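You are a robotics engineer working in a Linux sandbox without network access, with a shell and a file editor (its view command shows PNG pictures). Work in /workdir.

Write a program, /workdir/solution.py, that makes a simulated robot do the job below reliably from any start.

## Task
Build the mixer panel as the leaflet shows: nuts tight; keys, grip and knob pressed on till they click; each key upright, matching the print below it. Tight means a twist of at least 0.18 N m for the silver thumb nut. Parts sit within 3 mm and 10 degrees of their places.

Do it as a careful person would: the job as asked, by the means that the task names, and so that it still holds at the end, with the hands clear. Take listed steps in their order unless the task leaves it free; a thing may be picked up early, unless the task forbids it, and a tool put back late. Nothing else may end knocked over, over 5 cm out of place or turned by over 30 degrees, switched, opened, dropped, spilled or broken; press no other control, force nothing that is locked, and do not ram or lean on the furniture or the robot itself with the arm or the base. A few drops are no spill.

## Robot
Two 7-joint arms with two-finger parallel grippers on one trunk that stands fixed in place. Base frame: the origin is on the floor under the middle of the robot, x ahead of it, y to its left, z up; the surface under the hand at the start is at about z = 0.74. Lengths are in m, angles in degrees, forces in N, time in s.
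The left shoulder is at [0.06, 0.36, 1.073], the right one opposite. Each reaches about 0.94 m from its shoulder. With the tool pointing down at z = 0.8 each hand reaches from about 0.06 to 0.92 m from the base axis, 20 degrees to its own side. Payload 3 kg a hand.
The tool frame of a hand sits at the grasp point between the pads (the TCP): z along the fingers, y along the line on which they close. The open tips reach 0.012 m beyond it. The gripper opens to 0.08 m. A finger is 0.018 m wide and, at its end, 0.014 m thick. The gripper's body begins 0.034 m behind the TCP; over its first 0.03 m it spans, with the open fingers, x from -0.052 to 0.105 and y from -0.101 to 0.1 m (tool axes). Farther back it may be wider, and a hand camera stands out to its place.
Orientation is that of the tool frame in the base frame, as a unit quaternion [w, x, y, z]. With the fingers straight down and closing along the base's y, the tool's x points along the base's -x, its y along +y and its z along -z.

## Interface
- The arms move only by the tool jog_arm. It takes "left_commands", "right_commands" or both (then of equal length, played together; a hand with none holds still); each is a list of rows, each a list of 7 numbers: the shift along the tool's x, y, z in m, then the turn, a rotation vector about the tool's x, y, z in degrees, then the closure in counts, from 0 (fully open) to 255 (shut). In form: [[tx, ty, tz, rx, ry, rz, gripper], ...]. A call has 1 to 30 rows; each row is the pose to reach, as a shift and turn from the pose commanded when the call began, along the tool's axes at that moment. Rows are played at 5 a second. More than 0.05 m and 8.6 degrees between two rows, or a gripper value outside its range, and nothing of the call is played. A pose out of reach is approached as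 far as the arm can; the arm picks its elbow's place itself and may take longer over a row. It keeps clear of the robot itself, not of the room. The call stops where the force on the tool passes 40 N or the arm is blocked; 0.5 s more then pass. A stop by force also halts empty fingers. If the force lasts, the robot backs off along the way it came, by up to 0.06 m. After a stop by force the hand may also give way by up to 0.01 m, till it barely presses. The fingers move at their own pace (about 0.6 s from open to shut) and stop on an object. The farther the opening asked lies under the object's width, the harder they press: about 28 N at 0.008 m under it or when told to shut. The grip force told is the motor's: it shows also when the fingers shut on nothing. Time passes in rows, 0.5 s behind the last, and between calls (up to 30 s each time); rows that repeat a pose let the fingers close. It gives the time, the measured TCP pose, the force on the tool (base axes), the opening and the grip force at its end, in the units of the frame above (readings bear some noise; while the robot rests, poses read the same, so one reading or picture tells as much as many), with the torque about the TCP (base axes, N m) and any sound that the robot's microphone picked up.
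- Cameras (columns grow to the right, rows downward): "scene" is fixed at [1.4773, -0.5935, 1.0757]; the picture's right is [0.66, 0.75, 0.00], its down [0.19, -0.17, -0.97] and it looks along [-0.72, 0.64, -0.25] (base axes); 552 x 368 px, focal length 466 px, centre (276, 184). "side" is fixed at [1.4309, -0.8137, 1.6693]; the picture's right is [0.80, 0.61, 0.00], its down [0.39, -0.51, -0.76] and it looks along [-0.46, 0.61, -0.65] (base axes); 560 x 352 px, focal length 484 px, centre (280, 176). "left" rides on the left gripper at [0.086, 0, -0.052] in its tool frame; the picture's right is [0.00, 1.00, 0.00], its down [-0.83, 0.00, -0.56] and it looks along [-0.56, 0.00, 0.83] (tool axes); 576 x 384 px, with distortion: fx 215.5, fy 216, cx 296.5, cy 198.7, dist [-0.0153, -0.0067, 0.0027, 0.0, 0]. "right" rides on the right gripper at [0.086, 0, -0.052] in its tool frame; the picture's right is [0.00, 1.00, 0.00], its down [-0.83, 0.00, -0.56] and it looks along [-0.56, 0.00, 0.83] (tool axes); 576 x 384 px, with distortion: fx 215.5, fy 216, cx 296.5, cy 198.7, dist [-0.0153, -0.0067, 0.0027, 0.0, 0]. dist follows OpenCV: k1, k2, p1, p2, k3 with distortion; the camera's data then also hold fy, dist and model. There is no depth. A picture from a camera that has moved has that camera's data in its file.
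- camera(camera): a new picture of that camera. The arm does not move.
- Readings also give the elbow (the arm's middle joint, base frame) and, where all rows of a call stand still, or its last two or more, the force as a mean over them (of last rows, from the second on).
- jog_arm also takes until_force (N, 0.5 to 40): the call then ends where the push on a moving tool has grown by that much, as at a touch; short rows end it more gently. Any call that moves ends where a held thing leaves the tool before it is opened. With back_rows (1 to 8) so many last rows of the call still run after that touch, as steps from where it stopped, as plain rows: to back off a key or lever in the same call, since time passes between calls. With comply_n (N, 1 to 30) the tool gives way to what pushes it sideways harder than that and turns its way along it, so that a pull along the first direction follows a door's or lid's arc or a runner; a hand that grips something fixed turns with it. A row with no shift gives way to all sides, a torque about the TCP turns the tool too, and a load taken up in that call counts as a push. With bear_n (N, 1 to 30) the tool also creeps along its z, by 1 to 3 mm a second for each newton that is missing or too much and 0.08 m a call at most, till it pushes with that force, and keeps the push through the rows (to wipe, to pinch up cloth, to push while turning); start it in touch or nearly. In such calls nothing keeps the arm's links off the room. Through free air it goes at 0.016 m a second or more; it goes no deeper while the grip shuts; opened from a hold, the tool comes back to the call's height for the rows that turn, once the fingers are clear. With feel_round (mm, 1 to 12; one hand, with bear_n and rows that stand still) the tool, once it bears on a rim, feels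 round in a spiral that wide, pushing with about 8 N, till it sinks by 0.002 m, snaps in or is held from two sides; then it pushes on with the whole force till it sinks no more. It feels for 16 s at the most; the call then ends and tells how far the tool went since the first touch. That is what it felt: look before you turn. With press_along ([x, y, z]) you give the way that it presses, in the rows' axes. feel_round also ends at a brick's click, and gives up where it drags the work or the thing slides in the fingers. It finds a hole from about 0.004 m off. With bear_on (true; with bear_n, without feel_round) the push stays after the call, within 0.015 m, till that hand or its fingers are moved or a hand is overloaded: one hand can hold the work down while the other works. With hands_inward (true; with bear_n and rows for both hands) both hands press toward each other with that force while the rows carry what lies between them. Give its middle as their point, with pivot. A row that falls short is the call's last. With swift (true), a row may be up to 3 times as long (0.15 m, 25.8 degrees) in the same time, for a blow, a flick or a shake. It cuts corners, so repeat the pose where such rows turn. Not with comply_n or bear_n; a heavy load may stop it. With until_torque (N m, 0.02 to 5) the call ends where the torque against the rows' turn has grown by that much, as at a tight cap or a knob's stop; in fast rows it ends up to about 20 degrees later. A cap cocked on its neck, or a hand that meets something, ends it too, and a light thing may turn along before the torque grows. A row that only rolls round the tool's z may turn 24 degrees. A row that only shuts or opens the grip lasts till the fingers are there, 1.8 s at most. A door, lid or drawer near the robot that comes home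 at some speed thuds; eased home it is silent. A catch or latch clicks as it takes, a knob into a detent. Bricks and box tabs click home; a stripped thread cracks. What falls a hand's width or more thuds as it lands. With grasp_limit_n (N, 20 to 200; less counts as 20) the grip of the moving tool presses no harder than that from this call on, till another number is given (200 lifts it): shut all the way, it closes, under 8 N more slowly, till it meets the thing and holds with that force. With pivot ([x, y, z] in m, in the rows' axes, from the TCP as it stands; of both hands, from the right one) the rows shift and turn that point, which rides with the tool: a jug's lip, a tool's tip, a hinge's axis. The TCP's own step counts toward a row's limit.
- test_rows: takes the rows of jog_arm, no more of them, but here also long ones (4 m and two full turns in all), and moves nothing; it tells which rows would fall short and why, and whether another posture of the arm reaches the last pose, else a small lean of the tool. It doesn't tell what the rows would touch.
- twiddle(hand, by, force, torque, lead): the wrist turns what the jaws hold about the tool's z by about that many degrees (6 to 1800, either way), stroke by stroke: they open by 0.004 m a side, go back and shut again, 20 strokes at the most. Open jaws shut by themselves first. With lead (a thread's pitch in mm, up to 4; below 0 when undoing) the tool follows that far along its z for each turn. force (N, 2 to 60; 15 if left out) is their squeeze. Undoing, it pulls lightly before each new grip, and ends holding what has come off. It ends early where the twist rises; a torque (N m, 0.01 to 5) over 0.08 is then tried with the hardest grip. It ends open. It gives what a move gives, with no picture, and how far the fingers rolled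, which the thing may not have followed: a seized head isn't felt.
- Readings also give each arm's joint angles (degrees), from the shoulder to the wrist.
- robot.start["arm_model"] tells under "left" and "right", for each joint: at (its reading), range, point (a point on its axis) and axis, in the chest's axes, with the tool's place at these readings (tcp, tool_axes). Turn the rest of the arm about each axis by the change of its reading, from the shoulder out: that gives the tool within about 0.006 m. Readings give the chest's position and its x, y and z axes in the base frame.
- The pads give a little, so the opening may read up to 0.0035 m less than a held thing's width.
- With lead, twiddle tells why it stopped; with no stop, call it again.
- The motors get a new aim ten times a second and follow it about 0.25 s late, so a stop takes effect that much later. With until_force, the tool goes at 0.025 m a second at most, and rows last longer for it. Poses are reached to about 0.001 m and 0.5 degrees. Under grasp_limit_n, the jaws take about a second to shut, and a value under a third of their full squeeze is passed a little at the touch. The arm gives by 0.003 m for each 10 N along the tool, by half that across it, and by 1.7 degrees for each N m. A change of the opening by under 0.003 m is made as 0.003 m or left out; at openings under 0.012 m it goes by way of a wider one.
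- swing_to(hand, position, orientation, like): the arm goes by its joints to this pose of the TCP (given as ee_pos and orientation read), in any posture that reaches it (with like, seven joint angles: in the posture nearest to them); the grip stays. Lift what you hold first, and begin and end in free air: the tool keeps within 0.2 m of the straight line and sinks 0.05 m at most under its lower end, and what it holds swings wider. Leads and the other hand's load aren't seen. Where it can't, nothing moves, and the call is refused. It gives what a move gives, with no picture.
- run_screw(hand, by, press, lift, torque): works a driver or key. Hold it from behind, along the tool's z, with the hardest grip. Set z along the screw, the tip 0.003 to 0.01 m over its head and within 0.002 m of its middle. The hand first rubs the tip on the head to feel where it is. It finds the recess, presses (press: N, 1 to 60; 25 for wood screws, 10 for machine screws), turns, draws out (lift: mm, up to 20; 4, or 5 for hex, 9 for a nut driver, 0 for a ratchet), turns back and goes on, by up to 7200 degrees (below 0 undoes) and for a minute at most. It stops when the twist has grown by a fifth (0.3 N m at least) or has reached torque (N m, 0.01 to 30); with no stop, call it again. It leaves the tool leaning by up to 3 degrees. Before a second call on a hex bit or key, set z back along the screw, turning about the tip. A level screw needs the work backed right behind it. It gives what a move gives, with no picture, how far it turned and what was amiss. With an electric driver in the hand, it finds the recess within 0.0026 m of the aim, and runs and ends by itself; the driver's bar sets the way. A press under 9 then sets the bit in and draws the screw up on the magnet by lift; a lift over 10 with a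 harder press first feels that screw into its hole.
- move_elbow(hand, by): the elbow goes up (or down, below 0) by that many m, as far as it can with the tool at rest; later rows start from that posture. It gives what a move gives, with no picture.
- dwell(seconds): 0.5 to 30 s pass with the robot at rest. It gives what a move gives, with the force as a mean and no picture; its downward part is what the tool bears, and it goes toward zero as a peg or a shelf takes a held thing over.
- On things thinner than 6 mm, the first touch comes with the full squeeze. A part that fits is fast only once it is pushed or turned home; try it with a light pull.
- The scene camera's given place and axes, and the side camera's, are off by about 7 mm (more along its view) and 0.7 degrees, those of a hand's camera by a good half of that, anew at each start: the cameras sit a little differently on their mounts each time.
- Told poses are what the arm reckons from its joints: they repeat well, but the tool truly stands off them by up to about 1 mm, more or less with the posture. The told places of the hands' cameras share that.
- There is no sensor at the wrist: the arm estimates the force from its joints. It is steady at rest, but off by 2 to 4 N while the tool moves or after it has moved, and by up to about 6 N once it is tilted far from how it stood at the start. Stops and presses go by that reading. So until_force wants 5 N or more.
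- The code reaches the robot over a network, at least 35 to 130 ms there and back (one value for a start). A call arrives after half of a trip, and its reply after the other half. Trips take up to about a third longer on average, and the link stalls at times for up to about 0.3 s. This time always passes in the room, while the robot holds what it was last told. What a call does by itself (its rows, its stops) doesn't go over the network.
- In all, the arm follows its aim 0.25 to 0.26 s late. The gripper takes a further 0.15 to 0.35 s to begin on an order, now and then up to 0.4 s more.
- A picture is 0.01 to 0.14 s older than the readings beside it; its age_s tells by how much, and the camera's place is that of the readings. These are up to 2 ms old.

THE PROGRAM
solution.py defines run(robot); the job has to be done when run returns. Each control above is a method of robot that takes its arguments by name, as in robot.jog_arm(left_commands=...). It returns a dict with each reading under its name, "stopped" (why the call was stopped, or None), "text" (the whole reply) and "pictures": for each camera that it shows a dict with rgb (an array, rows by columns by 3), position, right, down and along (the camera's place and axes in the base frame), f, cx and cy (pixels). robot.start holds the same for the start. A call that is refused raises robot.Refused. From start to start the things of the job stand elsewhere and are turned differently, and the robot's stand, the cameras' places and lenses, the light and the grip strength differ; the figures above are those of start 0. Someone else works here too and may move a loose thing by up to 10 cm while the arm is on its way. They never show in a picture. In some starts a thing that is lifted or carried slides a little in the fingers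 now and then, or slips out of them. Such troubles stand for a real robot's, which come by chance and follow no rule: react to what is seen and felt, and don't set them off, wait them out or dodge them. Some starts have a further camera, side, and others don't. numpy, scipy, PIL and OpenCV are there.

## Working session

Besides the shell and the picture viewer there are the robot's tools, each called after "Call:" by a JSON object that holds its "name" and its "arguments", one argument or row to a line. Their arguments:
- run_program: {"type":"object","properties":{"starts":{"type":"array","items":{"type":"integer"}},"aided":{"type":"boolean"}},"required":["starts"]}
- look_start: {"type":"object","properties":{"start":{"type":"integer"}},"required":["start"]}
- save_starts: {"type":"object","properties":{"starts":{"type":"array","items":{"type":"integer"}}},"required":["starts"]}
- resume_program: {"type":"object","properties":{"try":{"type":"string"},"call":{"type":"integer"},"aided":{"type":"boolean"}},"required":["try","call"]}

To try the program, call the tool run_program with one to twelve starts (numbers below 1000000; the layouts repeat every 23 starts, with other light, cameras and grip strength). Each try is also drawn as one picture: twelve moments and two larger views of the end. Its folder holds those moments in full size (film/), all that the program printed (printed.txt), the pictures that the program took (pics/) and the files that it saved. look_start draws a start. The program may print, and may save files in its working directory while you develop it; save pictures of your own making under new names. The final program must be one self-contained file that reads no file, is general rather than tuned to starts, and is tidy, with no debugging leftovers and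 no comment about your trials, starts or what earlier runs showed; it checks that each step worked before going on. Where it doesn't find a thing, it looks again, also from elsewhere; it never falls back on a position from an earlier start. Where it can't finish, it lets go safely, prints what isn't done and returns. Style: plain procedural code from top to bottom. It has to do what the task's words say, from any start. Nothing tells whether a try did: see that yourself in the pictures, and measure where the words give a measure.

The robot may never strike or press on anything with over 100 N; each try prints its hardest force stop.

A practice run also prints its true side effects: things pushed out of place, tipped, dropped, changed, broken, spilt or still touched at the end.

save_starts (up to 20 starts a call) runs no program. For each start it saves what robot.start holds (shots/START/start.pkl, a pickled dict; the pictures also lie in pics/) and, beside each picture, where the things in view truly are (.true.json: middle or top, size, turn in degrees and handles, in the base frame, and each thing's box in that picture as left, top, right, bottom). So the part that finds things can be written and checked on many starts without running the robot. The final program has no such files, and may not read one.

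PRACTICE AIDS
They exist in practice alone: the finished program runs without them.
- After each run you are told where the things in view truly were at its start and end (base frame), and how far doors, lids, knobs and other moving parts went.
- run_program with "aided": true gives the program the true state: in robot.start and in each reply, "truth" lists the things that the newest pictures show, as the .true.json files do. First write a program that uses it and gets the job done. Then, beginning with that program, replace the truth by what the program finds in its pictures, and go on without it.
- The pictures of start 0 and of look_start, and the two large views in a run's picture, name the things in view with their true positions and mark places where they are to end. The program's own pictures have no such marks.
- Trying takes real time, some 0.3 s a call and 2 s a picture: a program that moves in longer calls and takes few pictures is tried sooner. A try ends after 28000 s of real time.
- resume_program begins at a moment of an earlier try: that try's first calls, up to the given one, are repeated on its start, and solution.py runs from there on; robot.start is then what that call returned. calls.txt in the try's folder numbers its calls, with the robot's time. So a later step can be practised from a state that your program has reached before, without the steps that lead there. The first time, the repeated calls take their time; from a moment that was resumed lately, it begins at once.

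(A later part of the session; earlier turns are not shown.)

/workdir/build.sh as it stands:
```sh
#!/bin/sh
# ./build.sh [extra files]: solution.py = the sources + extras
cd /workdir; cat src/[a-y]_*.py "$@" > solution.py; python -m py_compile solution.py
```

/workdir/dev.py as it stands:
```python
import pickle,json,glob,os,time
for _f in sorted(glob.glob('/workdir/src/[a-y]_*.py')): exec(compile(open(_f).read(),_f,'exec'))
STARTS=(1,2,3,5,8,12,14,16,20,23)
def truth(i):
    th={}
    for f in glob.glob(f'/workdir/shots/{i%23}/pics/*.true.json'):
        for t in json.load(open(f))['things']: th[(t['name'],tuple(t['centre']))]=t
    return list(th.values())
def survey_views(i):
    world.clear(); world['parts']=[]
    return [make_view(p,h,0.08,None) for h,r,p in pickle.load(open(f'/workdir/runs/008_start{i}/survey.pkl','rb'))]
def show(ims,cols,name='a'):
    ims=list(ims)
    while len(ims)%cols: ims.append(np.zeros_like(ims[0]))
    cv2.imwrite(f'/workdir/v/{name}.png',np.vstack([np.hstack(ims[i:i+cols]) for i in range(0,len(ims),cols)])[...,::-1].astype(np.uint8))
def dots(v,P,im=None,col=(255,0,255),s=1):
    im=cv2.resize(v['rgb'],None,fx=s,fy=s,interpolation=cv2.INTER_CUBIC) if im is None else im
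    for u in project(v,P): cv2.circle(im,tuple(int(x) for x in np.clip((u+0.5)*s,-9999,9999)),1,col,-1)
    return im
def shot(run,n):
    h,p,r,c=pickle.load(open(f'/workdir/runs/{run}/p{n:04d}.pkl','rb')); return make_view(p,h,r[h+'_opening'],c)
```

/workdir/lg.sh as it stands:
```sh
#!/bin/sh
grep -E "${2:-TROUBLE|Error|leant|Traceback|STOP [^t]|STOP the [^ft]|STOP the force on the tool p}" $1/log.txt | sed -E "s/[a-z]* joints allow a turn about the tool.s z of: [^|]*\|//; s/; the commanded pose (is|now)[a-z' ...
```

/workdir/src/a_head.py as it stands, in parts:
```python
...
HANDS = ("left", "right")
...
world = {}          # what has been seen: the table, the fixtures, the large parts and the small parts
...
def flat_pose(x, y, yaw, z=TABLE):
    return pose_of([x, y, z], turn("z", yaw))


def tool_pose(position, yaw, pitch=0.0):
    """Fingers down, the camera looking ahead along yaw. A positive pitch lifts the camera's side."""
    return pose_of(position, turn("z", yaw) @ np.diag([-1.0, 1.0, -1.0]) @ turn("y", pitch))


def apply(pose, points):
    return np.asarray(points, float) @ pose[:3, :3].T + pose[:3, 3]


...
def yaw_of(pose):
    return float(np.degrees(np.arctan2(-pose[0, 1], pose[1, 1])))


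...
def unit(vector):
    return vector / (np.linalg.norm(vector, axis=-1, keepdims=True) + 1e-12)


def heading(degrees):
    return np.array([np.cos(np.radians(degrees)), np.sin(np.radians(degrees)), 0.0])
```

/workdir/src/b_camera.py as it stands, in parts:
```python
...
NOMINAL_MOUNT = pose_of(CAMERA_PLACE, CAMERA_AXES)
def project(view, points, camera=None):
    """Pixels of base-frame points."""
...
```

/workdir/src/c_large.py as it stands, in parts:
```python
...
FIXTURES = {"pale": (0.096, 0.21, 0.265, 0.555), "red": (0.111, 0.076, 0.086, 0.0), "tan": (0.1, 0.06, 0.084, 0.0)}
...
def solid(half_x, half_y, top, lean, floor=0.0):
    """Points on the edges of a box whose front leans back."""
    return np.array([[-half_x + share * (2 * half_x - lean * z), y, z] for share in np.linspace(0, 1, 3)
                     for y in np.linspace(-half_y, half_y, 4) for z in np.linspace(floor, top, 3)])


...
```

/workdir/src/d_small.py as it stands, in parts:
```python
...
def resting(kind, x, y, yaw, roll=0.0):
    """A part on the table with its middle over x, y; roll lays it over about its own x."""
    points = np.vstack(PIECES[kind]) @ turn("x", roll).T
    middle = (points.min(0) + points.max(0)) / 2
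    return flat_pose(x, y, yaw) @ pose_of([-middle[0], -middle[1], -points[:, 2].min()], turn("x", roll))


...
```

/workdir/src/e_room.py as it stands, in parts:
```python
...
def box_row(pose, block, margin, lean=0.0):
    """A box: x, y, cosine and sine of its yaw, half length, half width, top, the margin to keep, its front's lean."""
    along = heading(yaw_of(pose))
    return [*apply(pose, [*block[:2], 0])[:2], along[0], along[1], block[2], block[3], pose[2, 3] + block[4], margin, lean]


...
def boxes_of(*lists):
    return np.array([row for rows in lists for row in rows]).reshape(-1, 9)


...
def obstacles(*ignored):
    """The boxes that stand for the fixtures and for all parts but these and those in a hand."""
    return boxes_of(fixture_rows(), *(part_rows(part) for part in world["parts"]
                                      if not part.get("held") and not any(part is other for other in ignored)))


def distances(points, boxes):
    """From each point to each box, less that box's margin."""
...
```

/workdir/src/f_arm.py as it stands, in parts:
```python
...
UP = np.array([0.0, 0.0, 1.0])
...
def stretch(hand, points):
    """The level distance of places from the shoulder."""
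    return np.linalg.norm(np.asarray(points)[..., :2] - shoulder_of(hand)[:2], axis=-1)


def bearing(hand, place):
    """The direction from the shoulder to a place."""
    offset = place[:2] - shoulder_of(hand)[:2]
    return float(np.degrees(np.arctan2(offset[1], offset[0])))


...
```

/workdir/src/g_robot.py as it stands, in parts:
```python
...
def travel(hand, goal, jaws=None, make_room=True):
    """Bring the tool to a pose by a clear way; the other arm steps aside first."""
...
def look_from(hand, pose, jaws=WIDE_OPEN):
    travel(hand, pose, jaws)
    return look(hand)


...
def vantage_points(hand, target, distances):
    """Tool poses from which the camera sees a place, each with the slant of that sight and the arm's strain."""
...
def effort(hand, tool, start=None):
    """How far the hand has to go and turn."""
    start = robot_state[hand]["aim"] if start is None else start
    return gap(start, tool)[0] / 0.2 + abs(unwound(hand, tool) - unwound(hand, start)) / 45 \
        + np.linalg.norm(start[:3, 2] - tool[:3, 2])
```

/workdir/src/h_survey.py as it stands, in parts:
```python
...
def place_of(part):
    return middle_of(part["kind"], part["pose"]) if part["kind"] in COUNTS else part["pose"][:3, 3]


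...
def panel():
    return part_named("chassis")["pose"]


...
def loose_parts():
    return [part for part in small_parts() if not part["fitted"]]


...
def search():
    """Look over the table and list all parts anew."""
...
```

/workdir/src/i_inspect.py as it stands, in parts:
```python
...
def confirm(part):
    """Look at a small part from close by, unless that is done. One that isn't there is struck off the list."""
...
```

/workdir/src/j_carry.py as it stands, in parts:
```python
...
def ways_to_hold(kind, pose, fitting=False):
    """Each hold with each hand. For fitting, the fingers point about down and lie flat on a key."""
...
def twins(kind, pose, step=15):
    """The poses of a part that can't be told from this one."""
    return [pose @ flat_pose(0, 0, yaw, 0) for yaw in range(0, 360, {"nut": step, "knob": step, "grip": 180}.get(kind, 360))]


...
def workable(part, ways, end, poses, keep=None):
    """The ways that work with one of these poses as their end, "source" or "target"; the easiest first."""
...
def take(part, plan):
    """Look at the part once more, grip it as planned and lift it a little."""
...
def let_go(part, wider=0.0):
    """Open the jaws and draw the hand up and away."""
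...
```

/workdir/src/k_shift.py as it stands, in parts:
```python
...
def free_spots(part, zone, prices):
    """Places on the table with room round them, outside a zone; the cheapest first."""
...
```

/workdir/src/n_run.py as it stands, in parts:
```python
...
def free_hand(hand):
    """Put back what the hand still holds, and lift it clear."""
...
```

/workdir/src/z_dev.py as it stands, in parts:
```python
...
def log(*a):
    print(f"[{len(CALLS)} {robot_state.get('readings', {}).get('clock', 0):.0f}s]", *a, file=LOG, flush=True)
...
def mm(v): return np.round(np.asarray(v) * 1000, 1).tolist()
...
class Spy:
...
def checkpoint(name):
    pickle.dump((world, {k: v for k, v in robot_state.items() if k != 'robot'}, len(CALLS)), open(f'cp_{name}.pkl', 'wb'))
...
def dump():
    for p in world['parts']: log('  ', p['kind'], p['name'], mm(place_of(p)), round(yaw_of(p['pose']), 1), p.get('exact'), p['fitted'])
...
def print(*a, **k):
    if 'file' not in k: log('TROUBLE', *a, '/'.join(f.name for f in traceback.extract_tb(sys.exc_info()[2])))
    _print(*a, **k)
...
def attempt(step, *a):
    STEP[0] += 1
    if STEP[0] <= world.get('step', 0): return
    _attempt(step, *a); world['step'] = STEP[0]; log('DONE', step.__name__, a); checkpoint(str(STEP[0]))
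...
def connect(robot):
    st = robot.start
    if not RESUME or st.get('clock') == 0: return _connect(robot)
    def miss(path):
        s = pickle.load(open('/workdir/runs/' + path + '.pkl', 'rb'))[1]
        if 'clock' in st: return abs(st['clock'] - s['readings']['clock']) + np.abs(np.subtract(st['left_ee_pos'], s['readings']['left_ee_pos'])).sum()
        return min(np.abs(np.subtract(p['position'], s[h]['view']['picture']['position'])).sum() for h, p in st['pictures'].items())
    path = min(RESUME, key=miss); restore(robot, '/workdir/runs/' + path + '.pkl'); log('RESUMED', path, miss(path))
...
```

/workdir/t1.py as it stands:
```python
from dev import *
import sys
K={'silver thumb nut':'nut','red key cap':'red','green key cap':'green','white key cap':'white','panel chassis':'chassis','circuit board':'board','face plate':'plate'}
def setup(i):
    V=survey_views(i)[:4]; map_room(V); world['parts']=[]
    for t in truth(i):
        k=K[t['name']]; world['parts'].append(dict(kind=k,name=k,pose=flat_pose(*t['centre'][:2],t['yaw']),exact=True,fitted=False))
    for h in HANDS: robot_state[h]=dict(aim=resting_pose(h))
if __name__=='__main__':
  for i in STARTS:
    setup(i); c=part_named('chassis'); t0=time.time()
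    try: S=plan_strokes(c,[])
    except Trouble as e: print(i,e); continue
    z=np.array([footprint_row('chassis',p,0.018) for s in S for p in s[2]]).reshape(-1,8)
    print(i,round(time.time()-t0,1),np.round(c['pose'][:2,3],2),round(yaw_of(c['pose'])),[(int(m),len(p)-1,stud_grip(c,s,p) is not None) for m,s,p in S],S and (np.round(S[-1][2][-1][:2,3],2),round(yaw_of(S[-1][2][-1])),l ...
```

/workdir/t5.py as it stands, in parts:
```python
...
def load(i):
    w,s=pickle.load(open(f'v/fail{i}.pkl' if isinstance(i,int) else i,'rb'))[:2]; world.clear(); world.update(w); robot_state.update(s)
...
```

```bash
cd /workdir; ./lg.sh runs/018_start9 'TROUBLE|DONE|in hand|>> (take|put_down|lower)|snap|click' 170 | tail -50; ls runs/018_start9/film
```

```text
[507 1601s] >> take ('green 3', 'right', 22, np.float64(3.1), [-0.1, -0.1, 0.1, -3.2, 1.3, -6.4]) 10.7s
[509 1606s] >> lower -0.2 2.9s
[511 1609s] >> put_down ('green 3', '[665.1, -349.7, 740.0] y-89.6 t0.0') 8.5s
[517 1620s] >> take ('green 3', 'right', 0, np.float64(1.8), [-0.4, -0.0, -0.2, 0.0, 2.8, -2.0]) 10.9s
[522 1627s] in hand green 3 0.95 [[-1.9, -2.1]]
[523 1630s] >> lower 0.4 5.5s
[524 1630s] jog_arm right 8 press_on/bear_down {'bear_n': 28, } [653.0, 26.2, 785.7] F [-10.8, -7.5, 27.4] o 0.0177 29.8  {'heard': 'snap'}
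        heard: snap
[526 1636s] DONE press_on ('green',)
[534 1651s] >> take ('green 2', 'right', 0, np.float64(1.4), [-0.0, 0.8, -0.7, -1.4, -4.2, -4.6]) 13.4s
[539 1659s] in hand green 2 0.96 [[0.3, 1.1]]
[540 1662s] >> lower 0.8 5.8s
[541 1662s] jog_arm right 8 press_on/bear_down {'bear_n': 28, } [657.6, 58.8, 786.4] F [-8.0, -7.9, 27.7] o 0.0177 29.2  {'heard': 'snap'}
        heard: snap
[543 1668s] DONE press_on ('green',)
[553 1683s] >> take ('yellow', 'right', 0, np.float64(1.5), [-0.5, 0.1, 0.0, -3.9, 7.5, -2.8]) 12.4s
[558 1689s] in hand yellow 0.98 [[-1.1, 0.6]]
[559 1691s] >> lower 6.9 2.8s
[560 1691s] jog_arm right 8 press_on/bear_down {'bear_n': 28, , 'feel_round': 3} [639.3, -90.6, 785.3] F [0.5, -2.2, 0.7] o 0.0177 30.1 STOP r8: it sank and bears again, 
        the right tool went since the first touch: [0.0, -0.0009, -0.001] | heard: snap | r8: it sank and bears again, or is held from two sides
[562 1702s] DONE press_on ('yellow',)
[570 1716s] >> take ('white', 'right', 0, np.float64(1.8), [-0.0, -0.9, -0.2, -1.5, -5.5, 0.5]) 13.9s
[576 1728s] >> lower 1.3 7.1s
[577 1728s] jog_arm right 8 press_on/bear_down {'bear_n': 28, } [680.6, -93.9, 785.7] F [-8.7, -5.3, 27.8] o 0.0177 29.9  {'heard': 'snap'}
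        heard: snap
[579 1734s] DONE press_on ('white',)
[586 1746s] >> take ('knob', 'right', 0, np.float64(1.2), [0.0, -0.1, 0.2, -0.3, -2.0, 4.7]) 11.4s
[590 1751s] in hand knob 0.98 [[-1.2, -1.0]]
[591 1753s] >> lower 3.4 5.4s
[592 1753s] jog_arm right 8 press_on/bear_down {'bear_n': 28, } [728.6, -80.1, 787.0] F [-9.5, -4.4, 27.8] o 0.0197 29.7  {'heard': 'snap'}
        heard: snap
[594 1759s] DONE press_on ('knob',)
[602 1785s] >> take ('grip', 'left', 0, np.float64(1.1), [-0.0, 0.1, 0.4, -2.0, -2.8, -0.0]) 26.1s
[604 1790s] >> lower -0.1 3.0s
[606 1794s] >> put_down ('grip', '[642.3, 358.0, 747.8] y179.8 t89.8') 8.7s
[613 1808s] >> take ('grip', 'left', 23, np.float64(4.7), [-0.1, -0.3, 0.4, -2.6, 0.4, 0.1]) 17.0s
[615 1814s] >> lower 0.0 2.7s
[617 1817s] >> put_down ('grip', '[636.5, 368.4, 740.0] y45.0 t0.0') 9.1s
[623 1832s] >> take ('grip', 'left', 0, np.float64(1.0), [0.2, -0.5, -0.1, 0.8, -1.8, 1.1]) 15.9s
[627 1838s] in hand grip 0.91 [[2.4, -6.7]]
[628 1840s] >> lower 4.1 5.0s
[629 1840s] jog_arm left 8 press_on/bear_down {'bear_n': 28, } [667.6, -49.4, 818.2] F [-10.9, 7.5, 26.9] o 0.0435 29.5  {'heard': 'snap'}
        heard: snap
[631 1846s] DONE press_on ('grip',)
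00_0s.png
01_38s.png
02_82s.png
03_154s.png
04_224s.png
05_314s.png
06_446s.png
07_714s.png
08_1057s.png
09_1396s.png
10_1630s.png
11_1853s.png
```

View /workdir/runs/018_start9/film.png

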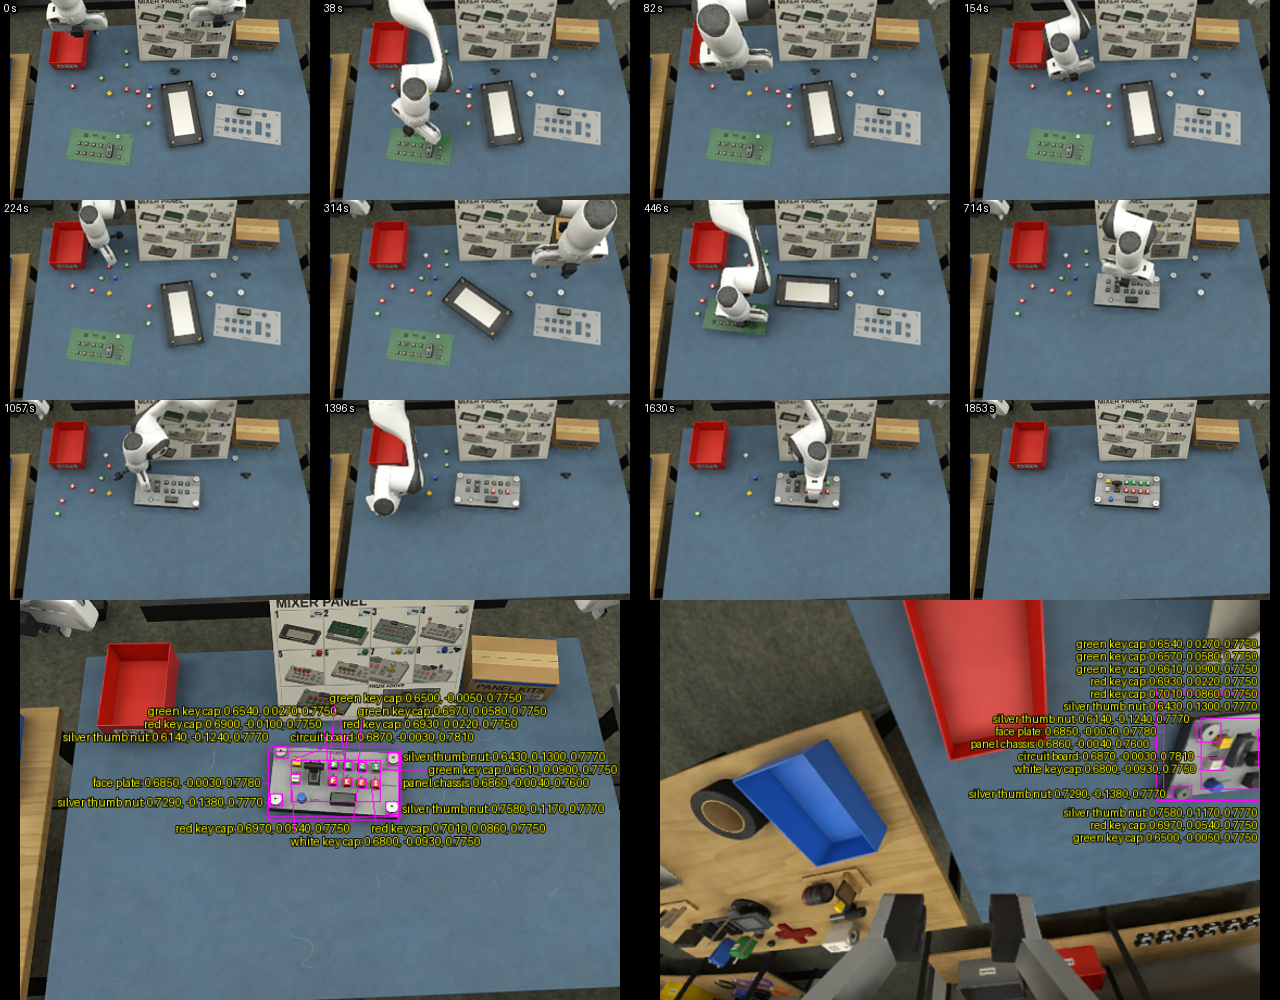

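```bash
cd /workdir; cat > t11.py <<'E'
from t5 import *
load('runs/017_start19/cp_end.pkl')
ims=[]
for n in (161,201,223):
    try: v=shot('017_start19',n)
    except Exception as e: print(e); continue
    u=project(v,[0.778,-0.333,0.751]).astype(int); print(u)
    x,y=np.clip(u,50,[525,333]); ims.append(cv2.resize(v['rgb'][y-50:y+50,x-50:x+50],None,fx=4,fy=4,interpolation=cv2.INTER_CUBIC))
show(ims,3)
E
python3 t11.py; grep -n "^\[1[56][0-9] " runs/017_start19/log.txt | cut -c1-210 | tail -22; python3 t5.py runs/017_start6/cp_end.pkl:nut; cat src/f_arm.py
```

```text
[Errno 2] No such file or directory: '/workdir/runs/017_start19/p0161.pkl'
[624 368]
[301  86]
213:[152 594s] >> plan_strokes [] 0.0s
214:[153 594s] jog_arm right 7 inspect/look_from/travel  [805.7, -323.6, 812.2] F [1.7, -0.8, -0.1] o 0.08 0.2  
215:[154 596s] camera right confirm/inspect/look_from/look
216:[154 596s] >> measure_small ('nut', '[771.6, -341.1, 740.0] y178.5 t0.0') 0.4s
217:[155 596s] jog_arm right 10 inspect_panel/look_from/travel  [514.4, -216.5, 900.7] F [1.3, 1.5, 0.8] o 0.08 0.0  
218:[156 600s] camera right bring_over/inspect_panel/look_from/look
219:[156 600s] >> measure_panel [489.3, -261.1, 740.0] y163.3 t0.0 0.0s
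220:[157 600s] jog_arm right 11 inspect/look_from/travel  [810.2, -340.8, 812.0] F [-0.1, 2.2, 0.2] o 0.08 0.1  
221:[158 603s] camera right take/inspect/look_from/look
222:[158 603s] >> measure_small ('nut', '[771.7, -341.0, 740.0] y-87.8 t0.0') 0.1s
223:[159 603s] jog_arm right 3 g/take/travel  [771.4, -339.9, 789.0] F [0.9, -0.3, 1.8] o 0.046 0.0  
224:[160 605s] jog_arm right 8 g/take/slide {'until_force': 14} [771.3, -340.3, 759.3] F [1.0, 1.3, 2.8] o 0.046 0.0  
226:[161 607s] jog_arm right 2 take/settle/slide  [772.0, -341.4, 758.4] F [0.8, 1.3, 2.4] o 0.046 0.1  
227:[162 608s] jog_arm right 2 take/settle/slide  [772.4, -341.4, 759.4] F [0.8, 1.5, 1.4] o 0.046 0.0  
228:[163 609s] jog_arm right 3 g/take/set_jaws  [772.2, -340.4, 759.3] F [0.7, 0.5, 1.2] o 0.0231 28.9  
229:[164 611s] jog_arm right 5 g/take/slide  [771.6, -340.4, 789.3] F [0.4, 0.0, 0.0] o 0.014 0.1 STOP stopped in row 5 (right hand): the held thing left the tool; the commanded pose is now the measured one {'s
231:[164 612s] TROUBLE the nut has left the fingers attempt/screw_on/put_nut_on/bring_over/bring_over/g/take/check_held
232:[165 612s] jog_arm right 6 attempt/free_hand/slide  [771.5, -340.4, 829.5] F [0.8, 1.9, -1.5] o 0.014 0.2  
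233:[166 614s] jog_arm right 10 search/overview/travel  [739.8, -219.6, 1120.2] F [0.9, 2.3, -0.1] o 0.08 0.2  
234:[167 617s] camera right g/search/overview/look
235:[168 617s] jog_arm right 8 search/overview/travel  [519.3, -329.3, 1120.3] F [2.0, 2.8, 0.6] o 0.08 0.1  
236:[169 619s] camera right g/search/overview/look
runs/017_start6/cp_end.pkl nut [0.395 0.285 0.748] leaflet local [0.045 0.272 0.008]
   left [(-4, 'palmF', 45, 0), (-5, 'palmF', 34, 15), (-5, 'palm', 45, 15), (-10, 'limb', 0, -105)] [(5, 'fing', 0, 76), (5, 'fing', 0, 61), (5, 'fing', 0, 46), (5, 'fing', 0, 31)]
   right [(-15, 'palmF', 22, 15), (-17, 'limb', 20, -165), (-23, 'palmF', 22, 0), (-24, 'palmF', 20, 180)] [(3, 'fing', 11, 166), (3, 'fing', 11, 61), (3, 'fing', 11, 46), (3, 'fing', 11, 31)]


# ---------------------------------------------------------------- what an arm can do

SIDE = {"left": 1.0, "right": -1.0}
SHOULDER = np.array([0.06, 0.36, 1.073])
UPPER_ARM, FOREARM, ELBOW_STEP, WRIST_STEP, HAND_LENGTH = 0.316, 0.384, 0.0825, 0.088, 0.2104
UP = np.array([0.0, 0.0, 1.0])
LONGEST, LIMB_RADIUS = 0.711, 0.062
SIXTHS = np.linspace(0, 1, 6)[:, None]
ROLL_RANGE = (-195.0, 105.0)


def cross(a, b):
    return np.array([a[1] * b[2] - a[2] * b[1], a[2] * b[0] - a[0] * b[2], a[0] * b[1] - a[1] * b[0]])


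def shoulder_of(hand):
    return SHOULDER * [1, SIDE[hand], 1]


def stretch(hand, points):
    """The level distance of places from the shoulder."""
    return np.linalg.norm(np.asarray(points)[..., :2] - shoulder_of(hand)[:2], axis=-1)


def bearing(hand, place):
    """The direction from the shoulder to a place."""
    offset = place[:2] - shoulder_of(hand)[:2]
    return float(np.degrees(np.arctan2(offset[1], offset[0])))


def posture(hand, pose):
    """The arm, elbow up, with the tool at this pose; None if it can't. Strain grows toward its limits.

    The limbs are the middles of balls that make up the wrist, the forearm with its bulge, and the elbow.
    """
    shoulder, fingers = shoulder_of(hand), pose[:3, 2]
    hub = pose[:3, 3] - HAND_LENGTH * fingers
    upper, fore = np.hypot(UPPER_ARM, ELBOW_STEP), np.hypot(FOREARM, ELBOW_STEP)
    hinge = normal = unit(cross(UP, hub - shoulder))
    for _ in range(4):
        wrist = hub - WRIST_STEP * unit(cross(fingers, hinge))
        span = float(np.linalg.norm(wrist - shoulder))
        if not 0.25 < span < LONGEST + 0.04:
            return None
        line = (wrist - shoulder) / span
        normal = unit(cross(UP, line))
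        above = cross(line, normal)
        bend = np.arccos(min(1.0, (fore ** 2 + span ** 2 - upper ** 2) / (2 * fore * span)))
        lean = bend + np.arctan2(ELBOW_STEP, FOREARM)
        forearm = np.cos(lean) * line - np.sin(lean) * above
        hinge = cross(forearm, fingers)
        hinge = unit(hinge * np.sign(hinge @ normal) + 0.03 * normal)
    link = unit(cross(fingers, hinge))
    twist = np.degrees(np.arccos(min(1.0, hinge @ normal)))
    flex = np.degrees(np.arctan2(forearm @ link, forearm @ fingers))
    roll = wrap(SIDE[hand] * np.degrees(np.arctan2(-link @ pose[:3, 1], -link @ pose[:3, 0])) + 45) - 45
    if span > LONGEST or twist > 70 or not -22 < flex < 165 or not ROLL_RANGE[0] < roll < ROLL_RANGE[1]:
        return None
    elbow = wrist - fore * (np.cos(bend) * line - np.sin(bend) * above)
    strain = (max(0.0, span - 0.66) / 0.04) ** 2 + (max(0.0, abs(roll + 45) - 110) / 35) ** 2 + (twist / 50) ** 2
    limbs = np.vstack([hub + 0.075 * SIXTHS * fingers, wrist - FOREARM * SIXTHS * forearm, wrist - 0.035 * hinge, elbow,
                       wrist - 0.2 * SIXTHS * forearm + (0.08 - 0.04 * SIXTHS ** 2) * hinge,
                       0.3 * shoulder + 0.7 * elbow + 0.03 * UP])
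    return {"elbow": elbow, "limbs": limbs, "roll": roll, "strain": strain}


def lattice(low, high, step):
    """Points all over the faces of a box."""
    axes = [np.linspace(a, b, max(2, int(np.ceil((b - a) / step)) + 1)) for a, b in zip(low, high)]
    points = np.stack(np.meshgrid(*axes), -1).reshape(-1, 3)
    return points[((points == low) | (points == high)).any(1)]


FINGER = np.vstack([lattice((-0.009, 0.0, -0.008), (0.009, 0.014, 0.012), 0.007),
                    lattice((-0.01, 0.005, -0.022), (0.01, 0.021, -0.016), 0.01),
                    lattice((-0.011, 0.003, -0.034), (0.011, 0.028, -0.028), 0.013)])
PALM = np.vstack([lattice((-0.032, -0.101, -0.1), (0.032, 0.101, -0.035), 0.022),
                  lattice((-0.052, -0.045, -0.085), (-0.034, 0.045, -0.044), 0.015),
                  lattice((0.045, -0.035, -0.075), (0.105, 0.035, -0.036), 0.018)])


def fingers_at(opening):
    finger = FINGER + [0, opening / 2, 0]
    return np.vstack([finger, finger * [1, -1, 1]])


def clearance(hand, pose, opening, boxes, load=None):
    """How far hand, arm and load stay from the table and the boxes, 0.05 at the most; -1 out of reach."""
    arm = posture(hand, pose)
    if arm is None:
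        return -1.0
    groups = [apply(pose, fingers_at(opening)), apply(pose, PALM)]
    least = min(group[:, 2].min() - TABLE for group in groups)
    if load is not None:
        groups.append(apply(pose, load))
    least = min(least, arm["limbs"][:, 2].min() - TABLE - LIMB_RADIUS, least_distance(arm["limbs"], boxes, LIMB_RADIUS))
    return min([least] + [least_distance(group, boxes) for group in groups])


def unwound(hand, pose):
    """The tool's yaw, counted through the turns that the wrist allows."""
    direction = bearing(hand, pose[:3, 3] - 0.1 * pose[:3, 2])
    return direction + SIDE[hand] * (wrap(SIDE[hand] * (yaw_of(pose) - direction) + 45) - 45)


def between(hand, first, second):
    """Poses from one to the other, a row apart."""
    swing = unwound(hand, second) - unwound(hand, first)
    rest = cv2.Rodrigues(first[:3, :3].T @ turn("z", -swing) @ second[:3, :3])[0]
    shift = second[:3, 3] - first[:3, 3]
    count = int(max(np.linalg.norm(shift) / 0.036, np.hypot(swing, np.degrees(np.linalg.norm(rest))) / 8.2)) + 1
    return [pose_of(first[:3, 3] + share * shift, turn("z", share * swing) @ first[:3, :3] @ cv2.Rodrigues(share * rest)[0])
            for share in np.arange(1, count + 1) / count]


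def route(hand, start, goal, opening, boxes, load=None):
    """A clear way for the tool, as poses a row apart; None if there is none."""
    ends = [(pose, clearance(hand, pose, opening, boxes, load)) for pose in (start, goal)]
    verdicts = {}

    def passable(first, second):
        key = first.tobytes() + second.tobytes()
        if key not in verdicts:
            leg = between(hand, first, second)
            samples = [pose for before, after in zip([first] + leg, leg)
                       for pose in (after, pose_of((before + after)[:3, 3] / 2, after[:3, :3]))]
            verdicts[key] = all(clearance(hand, pose, opening, boxes, load) >= least_room(pose)
                                for pose in samples[len(leg)::3] + samples)
        return verdicts[key]

    def least_room(pose):
        """Close to a tight end and right above it, the way may be as tight as that end."""
        return min([0.013] + [room - 0.002 + 0.12 * np.linalg.norm((pose - end)[:2, 3]) + 0.0001 * gap(pose, end)[1]
                              for end, room in ends if room > -1 or gap(pose, end)[0] < 0.04])

    def exits(end):
        inward = unit((shoulder_of(hand) - end[:3, 3]) * [1, 1, 0])
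        ways = [[end]]
        for rise in (0.0, 0.025, 0.05, 0.09, 0.15, 0.24, 0.34):
            if end[2, 3] + rise < 1.2:
                first = [end] + [raised(end, min(rise, 0.05))] * bool(rise and end[2, 3] < TABLE + 0.12)
                ways += [first + [shifted(end, rise * UP + back * inward)] for back in (0.0, 0.06, 0.14, -0.09)
                         if rise or back > 0]
        return [way for way in ways if len(way) == 1 or posture(hand, way[-1])]

    def length(stops):
        return sum(np.linalg.norm((a - b)[:3, 3]) + 0.01 for a, b in zip(stops, stops[1:]))
    for stops in sorted((out + back[::-1] for out in exits(start) for back in exits(goal)), key=length):
        legs = [leg for leg in zip(stops, stops[1:]) if not np.allclose(*leg, atol=1e-5)]
        if all(passable(*leg) for leg in sorted(legs, key=lambda leg: gap(*leg)[0] + gap(*leg)[1])):
            return [pose for leg in legs for pose in between(hand, *leg) + [leg[1]]]
    return None
```

View /workdir/v/a.png

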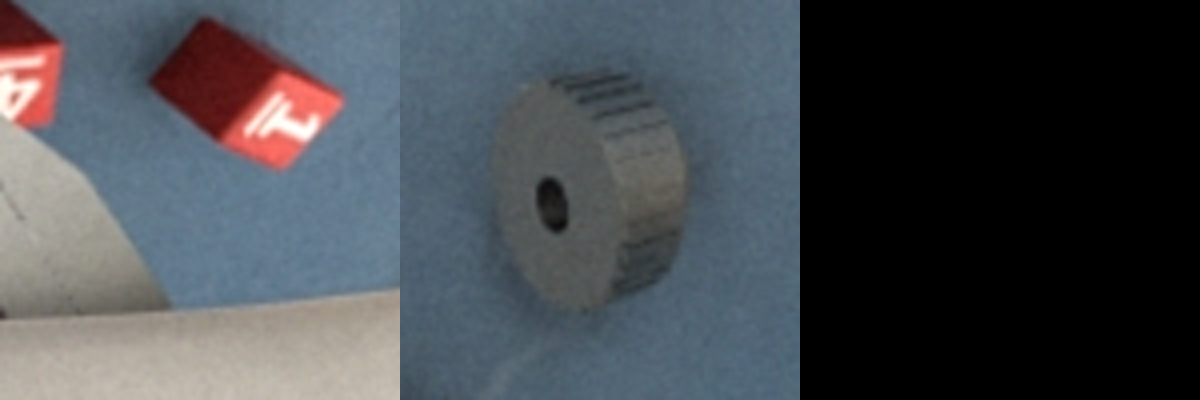

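```bash
cd /workdir; grep -l "left the tool" runs/*/log.txt; grep -h -B7 -A2 "STOP.*left the tool" runs/013_start8/log.txt | cut -c1-200; for r in 017_start19 017_start7 017_start9 017_start6; do echo $r $(grep -c ">> take" runs/$r/log.txt); done; grep -h "in hand" runs/017*/log.txt | cut -c1-60 | tr '\n' ';'; grep -h ">> measure_in_hand\|>> take ('\(board\|plate\)" runs/017*/log.txt | cut -c1-130; cat mock.py t4.py; ls worlds 2>/dev/null; ls shots/9 shots/9/pics
```

```text
runs/010_start0/log.txt
runs/012_start2/log.txt
runs/013_start8/log.txt
runs/017_start19/log.txt
[47 96s] jog_arm left 5 fit_flat/take/travel  [413.9, 136.0, 788.8] F [-0.3, 1.9, 1.6] o 0.0353 0.0  
[48 98s] jog_arm left 8 fit_flat/take/slide {'until_force': 14} [414.1, 136.0, 759.5] F [-0.2, 1.0, 1.1] o 0.0353 0.0  
       left joints allow a turn about the tool's z of: [360.0, -60.0]
[49 100s] jog_arm left 2 take/settle/slide  [413.9, 136.0, 758.4] F [0.5, 0.9, 1.7] o 0.0353 0.0  
[50 101s] jog_arm left 2 take/settle/slide  [414.0, 136.0, 758.5] F [0.3, 1.3, 1.7] o 0.0353 0.2  
[51 102s] jog_arm left 3 fit_flat/take/set_jaws  [413.8, 136.0, 758.4] F [0.3, 1.3, 2.4] o 0.0239 33.4  
[52 103s] jog_arm left 5 fit_flat/take/slide  [414.0, 136.1, 788.7] F [-0.6, 0.6, -2.1] o 0.0239 33.4  
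[53 105s] jog_arm left 29 run/fit_flat/travel  [450.9, -165.8, 818.9] F [-2.7, 2.0, 1.4] o 0.0125 0.0 STOP stopped in row 29 (left hand): the held thing left the tool; the commanded pose is now the me
       left joints allow a turn about the tool's z of: [180.0, -210.0] | stopped in row 29 (left hand): the held thing left the tool; the commanded pose is now the measured one
[53 111s] Traceback (most recent call last):
017_start19 5
017_start7 19
017_start9 31
017_start6 8
[257 1045s] in hand red 3 0.97 [[1.7, -3.3]];[275 1077s] in hand red 1 0.93 [[1.8, 5.8]];[292 1110s] in hand red 2 0.97 [[0.1, 7.1]];[311 1141s] in hand red 4 0.97 [[-0.2, -1.3]];[372 1351s] in hand red 3 0.97 [[-0.2, -1.7]];[388 1379s] in hand red 1 0.97 [[-1.9, -0.8]];[417 1436s] in hand red 2 0.96 [[-1.0, -1.8]];[433 1467s] in hand red 4 0.96 [[-0.4, 8.4]];[463 1520s] in hand green 4 0.96 [[-1.1, -2.8]];[494 1577s] in hand green 1 0.94 [[-1.7, -2.8]];[65 133s] >> take ('board', 'left', 0, np.float64(1.6), [-0.5, -0.3, 0.4, 0.9, 1.8, -3.0]) 9.9s
[68 140s] >> measure_in_hand [-5.9, 47.6, 19.0] 0.1s
[89 178s] >> take ('plate', 'right', 0, np.float64(0.8), [-0.5, -0.3, 1.1, -1.9, -8.7, -4.2]) 9.9s
[91 182s] >> measure_in_hand [8.1, 47.8, 16.9] 0.1s
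[152 308s] >> take ('board', 'right', 0, np.float64(0.8), [-0.3, 0.3, -0.3, 0.0, 0.0, -1.1]) 8.5s
[154 313s] >> measure_in_hand [6.1, -47.7, 18.6] 0.1s
[174 352s] >> take ('plate', 'left', 11, np.float64(2.7), [-0.4, 0.5, -0.2, -2.4, -1.2, -0.5]) 10.8s
[176 356s] >> measure_in_hand [10.5, 48.4, 17.4] 0.1s
[64 122s] >> take ('board', 'right', 0, np.float64(2.2), [-0.5, -0.2, -0.2, -0.1, -5.7, 2.0]) 9.1s
[66 127s] >> measure_in_hand [5.2, -47.0, 18.8] 0.1s
[93 173s] >> take ('plate', 'left', 0, np.float64(1.4), [0.6, -0.3, -0.5, 3.6, 2.6, 1.0]) 9.5s
[109 199s] >> take ('plate', 'left', 0, np.float64(1.6), [0.4, -0.2, -0.6, 0.0, 0.0, 4.4]) 9.1s
[123 227s] >> take ('plate', 'left', 22, np.float64(4.6), [0.0, 0.1, -0.4, -2.3, -5.0, 6.9]) 10.4s
[126 234s] >> measure_in_hand [2.7, 48.3, 21.7] 0.1s
[209 446s] >> take ('board', 'right', 0, np.float64(1.6), [-0.3, 0.4, -0.2, -0.2, 2.0, 1.5]) 10.5s
[211 452s] >> measure_in_hand [7.3, -48.6, 18.7] 0.1s
[231 494s] >> take ('plate', 'left', 0, np.float64(2.0), [-0.1, -0.0, 0.0, 0.3, -2.8, 3.4]) 10.7s
[233 500s] >> measure_in_hand [-7.5, -47.6, 19.2] 0.1s
# kinematic mock: no vision, parts are where the world says
import dev
from dev import *
from t1 import setup
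import sys, traceback
G=dev.__dict__
class Mock:
    Refused=RuntimeError
    def __init__(s): s.calls=0; s.t=0; s.pose={h:resting_pose(h) for h in HANDS}; s.open={h:.08 for h in HANDS}
    def reply(s):
        r=dict(stopped=None,clock=s.t,text='')
        for h in HANDS:
            x,y,z,w=Rotation.from_matrix(s.pose[h][:3,:3]).as_quat(); a=posture(h,s.pose[h])
            r.update({h+'_ee_pos':s.pose[h][:3,3],h+'_orientation':[w,x,y,z],h+'_opening':s.open[h],h+'_elbow':a['elbow'] if a else np.zeros(3),h+'_wrist_force':[0,0,0],h+'_grip_force':0})
        return r
    def jog_arm(s,**k):
        h='left' if 'left_commands' in k else 'right'; rows=np.array(k[h+'_commands']); s.calls+=1; s.t+=.2*len(rows)+.6
        d=np.diff(np.vstack([np.zeros(6),rows[:,:6]]),axis=0)
        assert np.linalg.norm(d[:,:3],axis=1).max()<=.05,'row too long'
        s.pose[h]=nudged(robot_state[h]['aim'],np.r_[rows[-1,:3],np.radians(rows[-1,3:6])])
        want=.08*(1-rows[-1,6]/255); st=[f.name for f in traceback.extract_stack()]
        s.open[h]=want
        if 'set_jaws' in st and 'take' in st or robot_state[h]['load'] is not None: s.open[h]=want+.0105
        return dict(s.reply(),heard='snap' if 'bear_n' in k else None)
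def mock(i):
    setup(i); m=Mock()
    robot_state.update(robot=m,readings=m.reply())
    for h in HANDS: robot_state[h].update(jaws=.08,load=None,correction=None,mounts=[],view=VIEW)
    return m
VIEW=survey_views(1)[0]
G['look']=lambda hand: VIEW
for n in ('measure_small','measure_large','measure_panel'): G[n]=lambda *a: None
G['measure_in_hand']=lambda *a: 1
G['fit_edges']=lambda v,m,p,*a,**k:(p,1,None)
G['search']=lambda: None
G['closer_looks']=lambda p: []
G['log']=lambda *a: None; G['mm']=G['brief']=lambda *a:''
if __name__=='__main__':
  for i in map(int,sys.argv[1:]):
    m=mock(i)
    for name,f in (('chassis',bring_chassis),('board',lambda:fit_flat('board')),('plate',lambda:fit_flat('plate'))):
        t0=time.time()
        try: f(); print(i,name,m.calls,round(m.t),round(time.time()-t0,1),flush=True)
        except Exception as e: print(i,name,traceback.format_exc()[-900:],flush=True); break
import mock, sys, traceback, dev, plot, io, contextlib
from mock import *
G['fit_outline']=lambda v,k,p,*a:(p,1)
Mock.twiddle=lambda s,**k: dict(s.reply(),text='twist',stopped='the twist at the wrist rose to the torque asked for')
_route=route; N={}
def rt(*a):
    r=_route(*a)
    if r is None: pickle.dump((world,{k:v for k,v in robot_state.items() if k!='robot'},a),open(f'v/route{N["i"]}.pkl','wb'))
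    return r
G['route']=rt
_take=take
def tk(*a): N['takes']+=1; return _take(*a)
G['take']=tk
def full(i):
    if os.path.exists(f'worlds/{i}.pkl'):
        m=mock(1); w=pickle.load(open(f'worlds/{i}.pkl','rb')); world.clear(); world.update(w); return m
    m=mock(i); keep=dict(world); V=survey_views(i); world.update(keep)
    for k in ('red','green'):
        for n,p in enumerate(p for p in small_parts() if p['kind']==k): p['name']=f'{k} {n+1}'
    S=spot_small(V[:8],covered_boxes())
    for kind in ('grip','knob','yellow'):
        at=[p for k,p in S if k==kind]
        if at: world['parts'].append(dict(kind=kind,name=kind,pose=resting(kind,*at[0][:2],i*37,90*(kind=='grip')),exact=True,fitted=False))
    return m
def job(i,m):
    N.update(i=i,takes=0)
    steps=[('chassis',bring_chassis),('board',lambda:fit_flat('board')),('plate',lambda:fit_flat('plate'))]
    steps+=[('nut',lambda s=s:screw_on(s)) for s in STUDS]+[(k,lambda k=k:press_on(k)) for k in ['red']*4+['green']*4+['yellow','white','knob','grip']]
    out=[]; T=time.time()
    for name,f in steps:
        t0=time.time(); c=N['takes']; buf=io.StringIO()
        def g():
            try: f()
            except Trouble:
                if not buf.getvalue(): plot.plot(name=f'map{i}'); pickle.dump((world,{k:v for k,v in robot_state.items() if k!='robot'}),open(f'v/fail{i}.pkl','wb'))
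                if buf.getvalue().count('\n')>=3: raise KeyError
                raise
        try:
            with contextlib.redirect_stdout(buf): attempt(g)
            if N['takes']-c!=1 or time.time()-t0>6: out.append(f'{name[:3]}{N["takes"]-c}/{time.time()-t0:.0f}')
            if buf.getvalue(): out.append(f'[{buf.getvalue().strip()}]'.replace('\n',';'))
        except (Trouble,KeyError) as e: out.append(f'FAIL {name}: {set(buf.getvalue().splitlines())}'); break
    print(i,panel()[:2,3].round(2),round(yaw_of(panel())),'calls',m.calls,'takes',N['takes'],f'{time.time()-T:.0f}s',*out,flush=True)
if __name__=='__main__':
  for i in map(int,sys.argv[1:]): job(i,full(i))
shots/9:
pics
start.pkl

shots/9/pics:
000_left.json
000_left.png
000_left.true.json
000_right.json
000_right.png
000_right.true.json
000_scene.json
000_scene.png
000_scene.true.json
000_side.json
000_side.png
000_side.true.json
```

```bash
cd /workdir
cat plot.py | head -30; python3 - <<'E'
from t5 import *
import plot
load('runs/017_start6/cp_end.pkl')
for c,p in world['fixtures']: print(c,p[:2,3].round(3),round(yaw_of(p),1))
print([(p['kind'],place_of(p)[:2].round(3).tolist()) for p in loose_parts()]); print(panel()[:2,3],yaw_of(panel()))
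fs=sorted(glob.glob('runs/017_start6/p*.pkl')); ims=[]
best=[]
for f in fs:
    v=shot('017_start6',int(f[-8:-4])); u=project(v,[.395,.285,.748]); d=np.linalg.norm(v['camera'][:3,3]-[.395,.285,.748])
    if 20<u[0]<556 and 20<u[1]<300 and (np.array([.395,.285,.748])-v['camera'][:3,3])@v['camera'][:3,2]>0: best.append((d,f,v))
best.sort(key=lambda b:b[0])
for d,f,v in best[:1]+best[-1:]:
    print(f,d); ims.append(dots(v,np.vstack([apply(p,solid(*FIXTURES[c])) for c,p in world['fixtures']]),s=1.5))
show(ims,2)
E
```

```text
from dev import *
def plot(extra=(),name='map',pts=()):
    S=700; im=np.full((int(1.0*S),int(1.7*S),3),255,np.uint8)
    px=lambda p:(int((0.85-p[1])*S),int((1.2-p[0])*S))
    def box(r,col):
        x,y,c,s,a,b=r[:6]; P=[(x+c*u*a-s*v*b,y+s*u*a+c*v*b) for u,v in((1,1),(1,-1),(-1,-1),(-1,1))]
        cv2.polylines(im,[np.array([px(p) for p in P])],True,col,1)
    for r in obstacles(): box(r,(0,0,0))
    for r in extra: box(r,(255,0,0))
    for p in small_parts(): cv2.putText(im,p['kind'][:2],px(place_of(p)),0,.4,(0,0,255))
    for p in pts: cv2.circle(im,px(p),2,(0,160,0),-1)
    for h in HANDS: cv2.circle(im,px(shoulder_of(h)),int(.775*S),(200,200,0),1)
    show([im],1,name)
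pale [0.351 0.013] 0.3
red [ 0.342 -0.456] -1.9
tan [0.321 0.428] 82.4
[('red', [0.616, -0.206]), ('red', [0.647, -0.332]), ('red', [0.566, -0.135]), ('red', [0.499, -0.241]), ('green', [0.62, -0.291]), ('green', [0.695, -0.38]), ('green', [0.524, -0.335]), ('green', [0.378, -0.254]), ('yellow', [0.536, -0.286]), ('knob', [0.62, 0.341]), ('grip', [0.498, 0.06]), ('white', [0.53, -0.08]), ('nut', [0.437, 0.346]), ('nut', [0.395, 0.285])]
[0.65606522 0.03287896] 106.17463004673131
runs/017_start6/p0239.pkl 0.12497504623034629
runs/017_start6/p0006.pkl 0.46152028124449734
```

View /workdir/v/a.png

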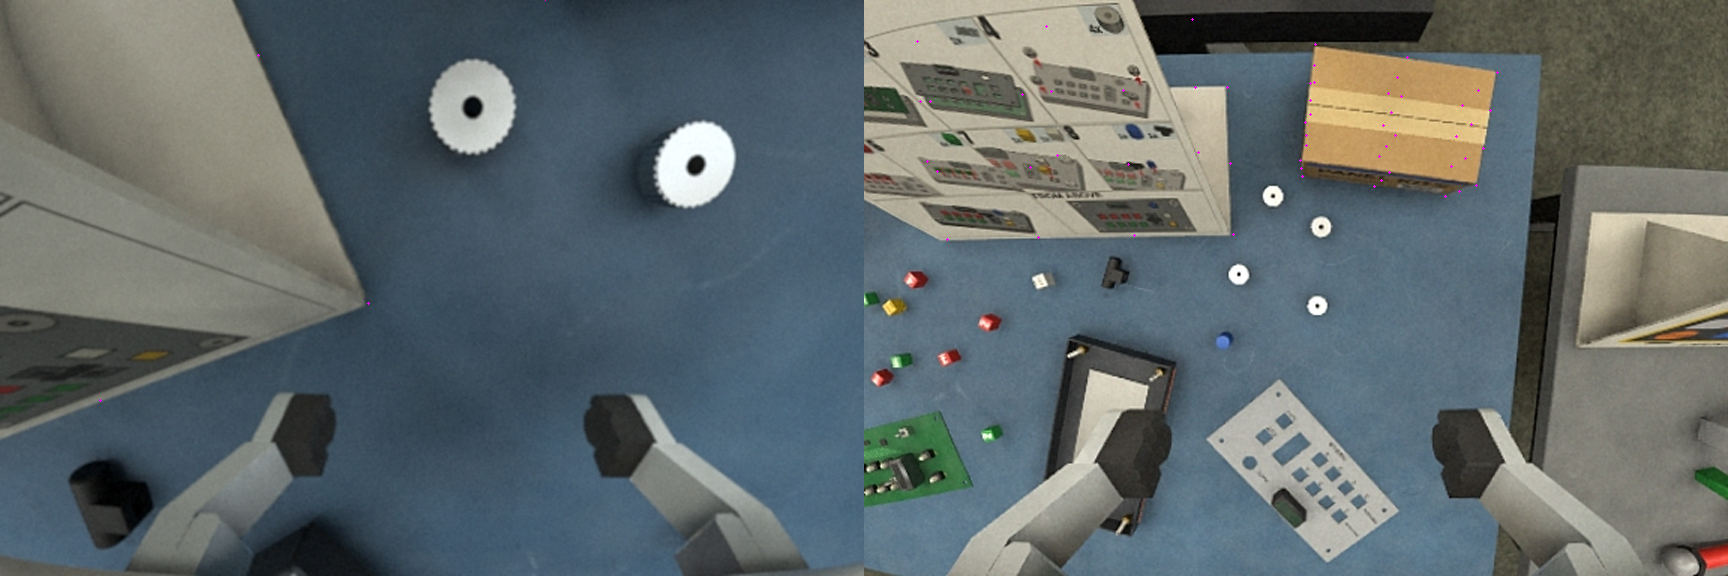

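```bash
cd /workdir; cat > x5.py <<'E'
def run(robot):
    robot=Spy(robot); connect(robot); attempt(survey); rng=np.random.default_rng(int(world['parts'][0]['pose'][0,3]*1e4))
    far=boxes_of([box_row(flat_pose(0,0,0),(0,0,.01,.01,.01),0)]); done=[]
    todo=[]
    for kind,n in (('nut',4),('knob',1),('red',2),('green',2),('white',1),('yellow',1)):
        for p in list(loose_parts()):
            if p['kind']==kind and n: todo.append(p); n-=1
    for p in todo:
        try:
            if not confirm(p): continue
            ways=[w for w in workable(p,ways_to_hold(p['kind'],p['pose']),'source',twins(p['kind'],p['pose'])) if w['cost']<6]
            if not ways: continue
            plan=ways[0]; h=plan['hand']; take(p,plan)
            spot=next(free_spots(p,far,lambda s:np.abs(stretch(h,s)-.55)*3+(.09-distances(s,obstacles(p)).min(1)).clip(0)*40+np.linalg.norm(s-place_of(p),axis=1)))
            up=rng.uniform(.05,.1); pitch=rng.choice([30,45,55])
            travel(h,tool_pose(spot+[0,0,up],bearing(h,spot)+rng.uniform(-60,60),pitch))
            let_go(p,.03); p.update(pose=resting(p['kind'],*spot[:2],0),exact=False); log('DROPPED',p['name'],mm(spot),up,pitch)
        except Trouble as t:
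            print(t)
            for h in HANDS: free_hand(h)
    search(); dump(); checkpoint('2'); log('DONE dropped')
    for p in loose_parts():
        if p['exact'] or p['kind']=='grip': continue
        h=min(HANDS,key=lambda h:stretch(h,place_of(p))); V=[(t,s,st) for t,s,st in vantage_points(h,place_of(p),(.125,))]
        if not V: continue
        picks=[min(V,key=lambda v:v[1]/15+v[2]+effort(h,v[0]))[0]]
        for a in (0,120,240):
            d=heading(bearing(h,place_of(p))+a)*.75+UP*.66
            picks.append(max(V,key=lambda v:unit((v[0]@NOMINAL_MOUNT)[:3,3]-place_of(p))@d-.03*v[2])[0])
        for t in picks:
            try: look_from(h,t); log('SHOT',p['kind'],mm(place_of(p)))
            except Trouble as e: print(e)
    checkpoint('end'); log('DONE end')
E
./build.sh src/z_dev.py x5.py
```

```text
(no output)
```

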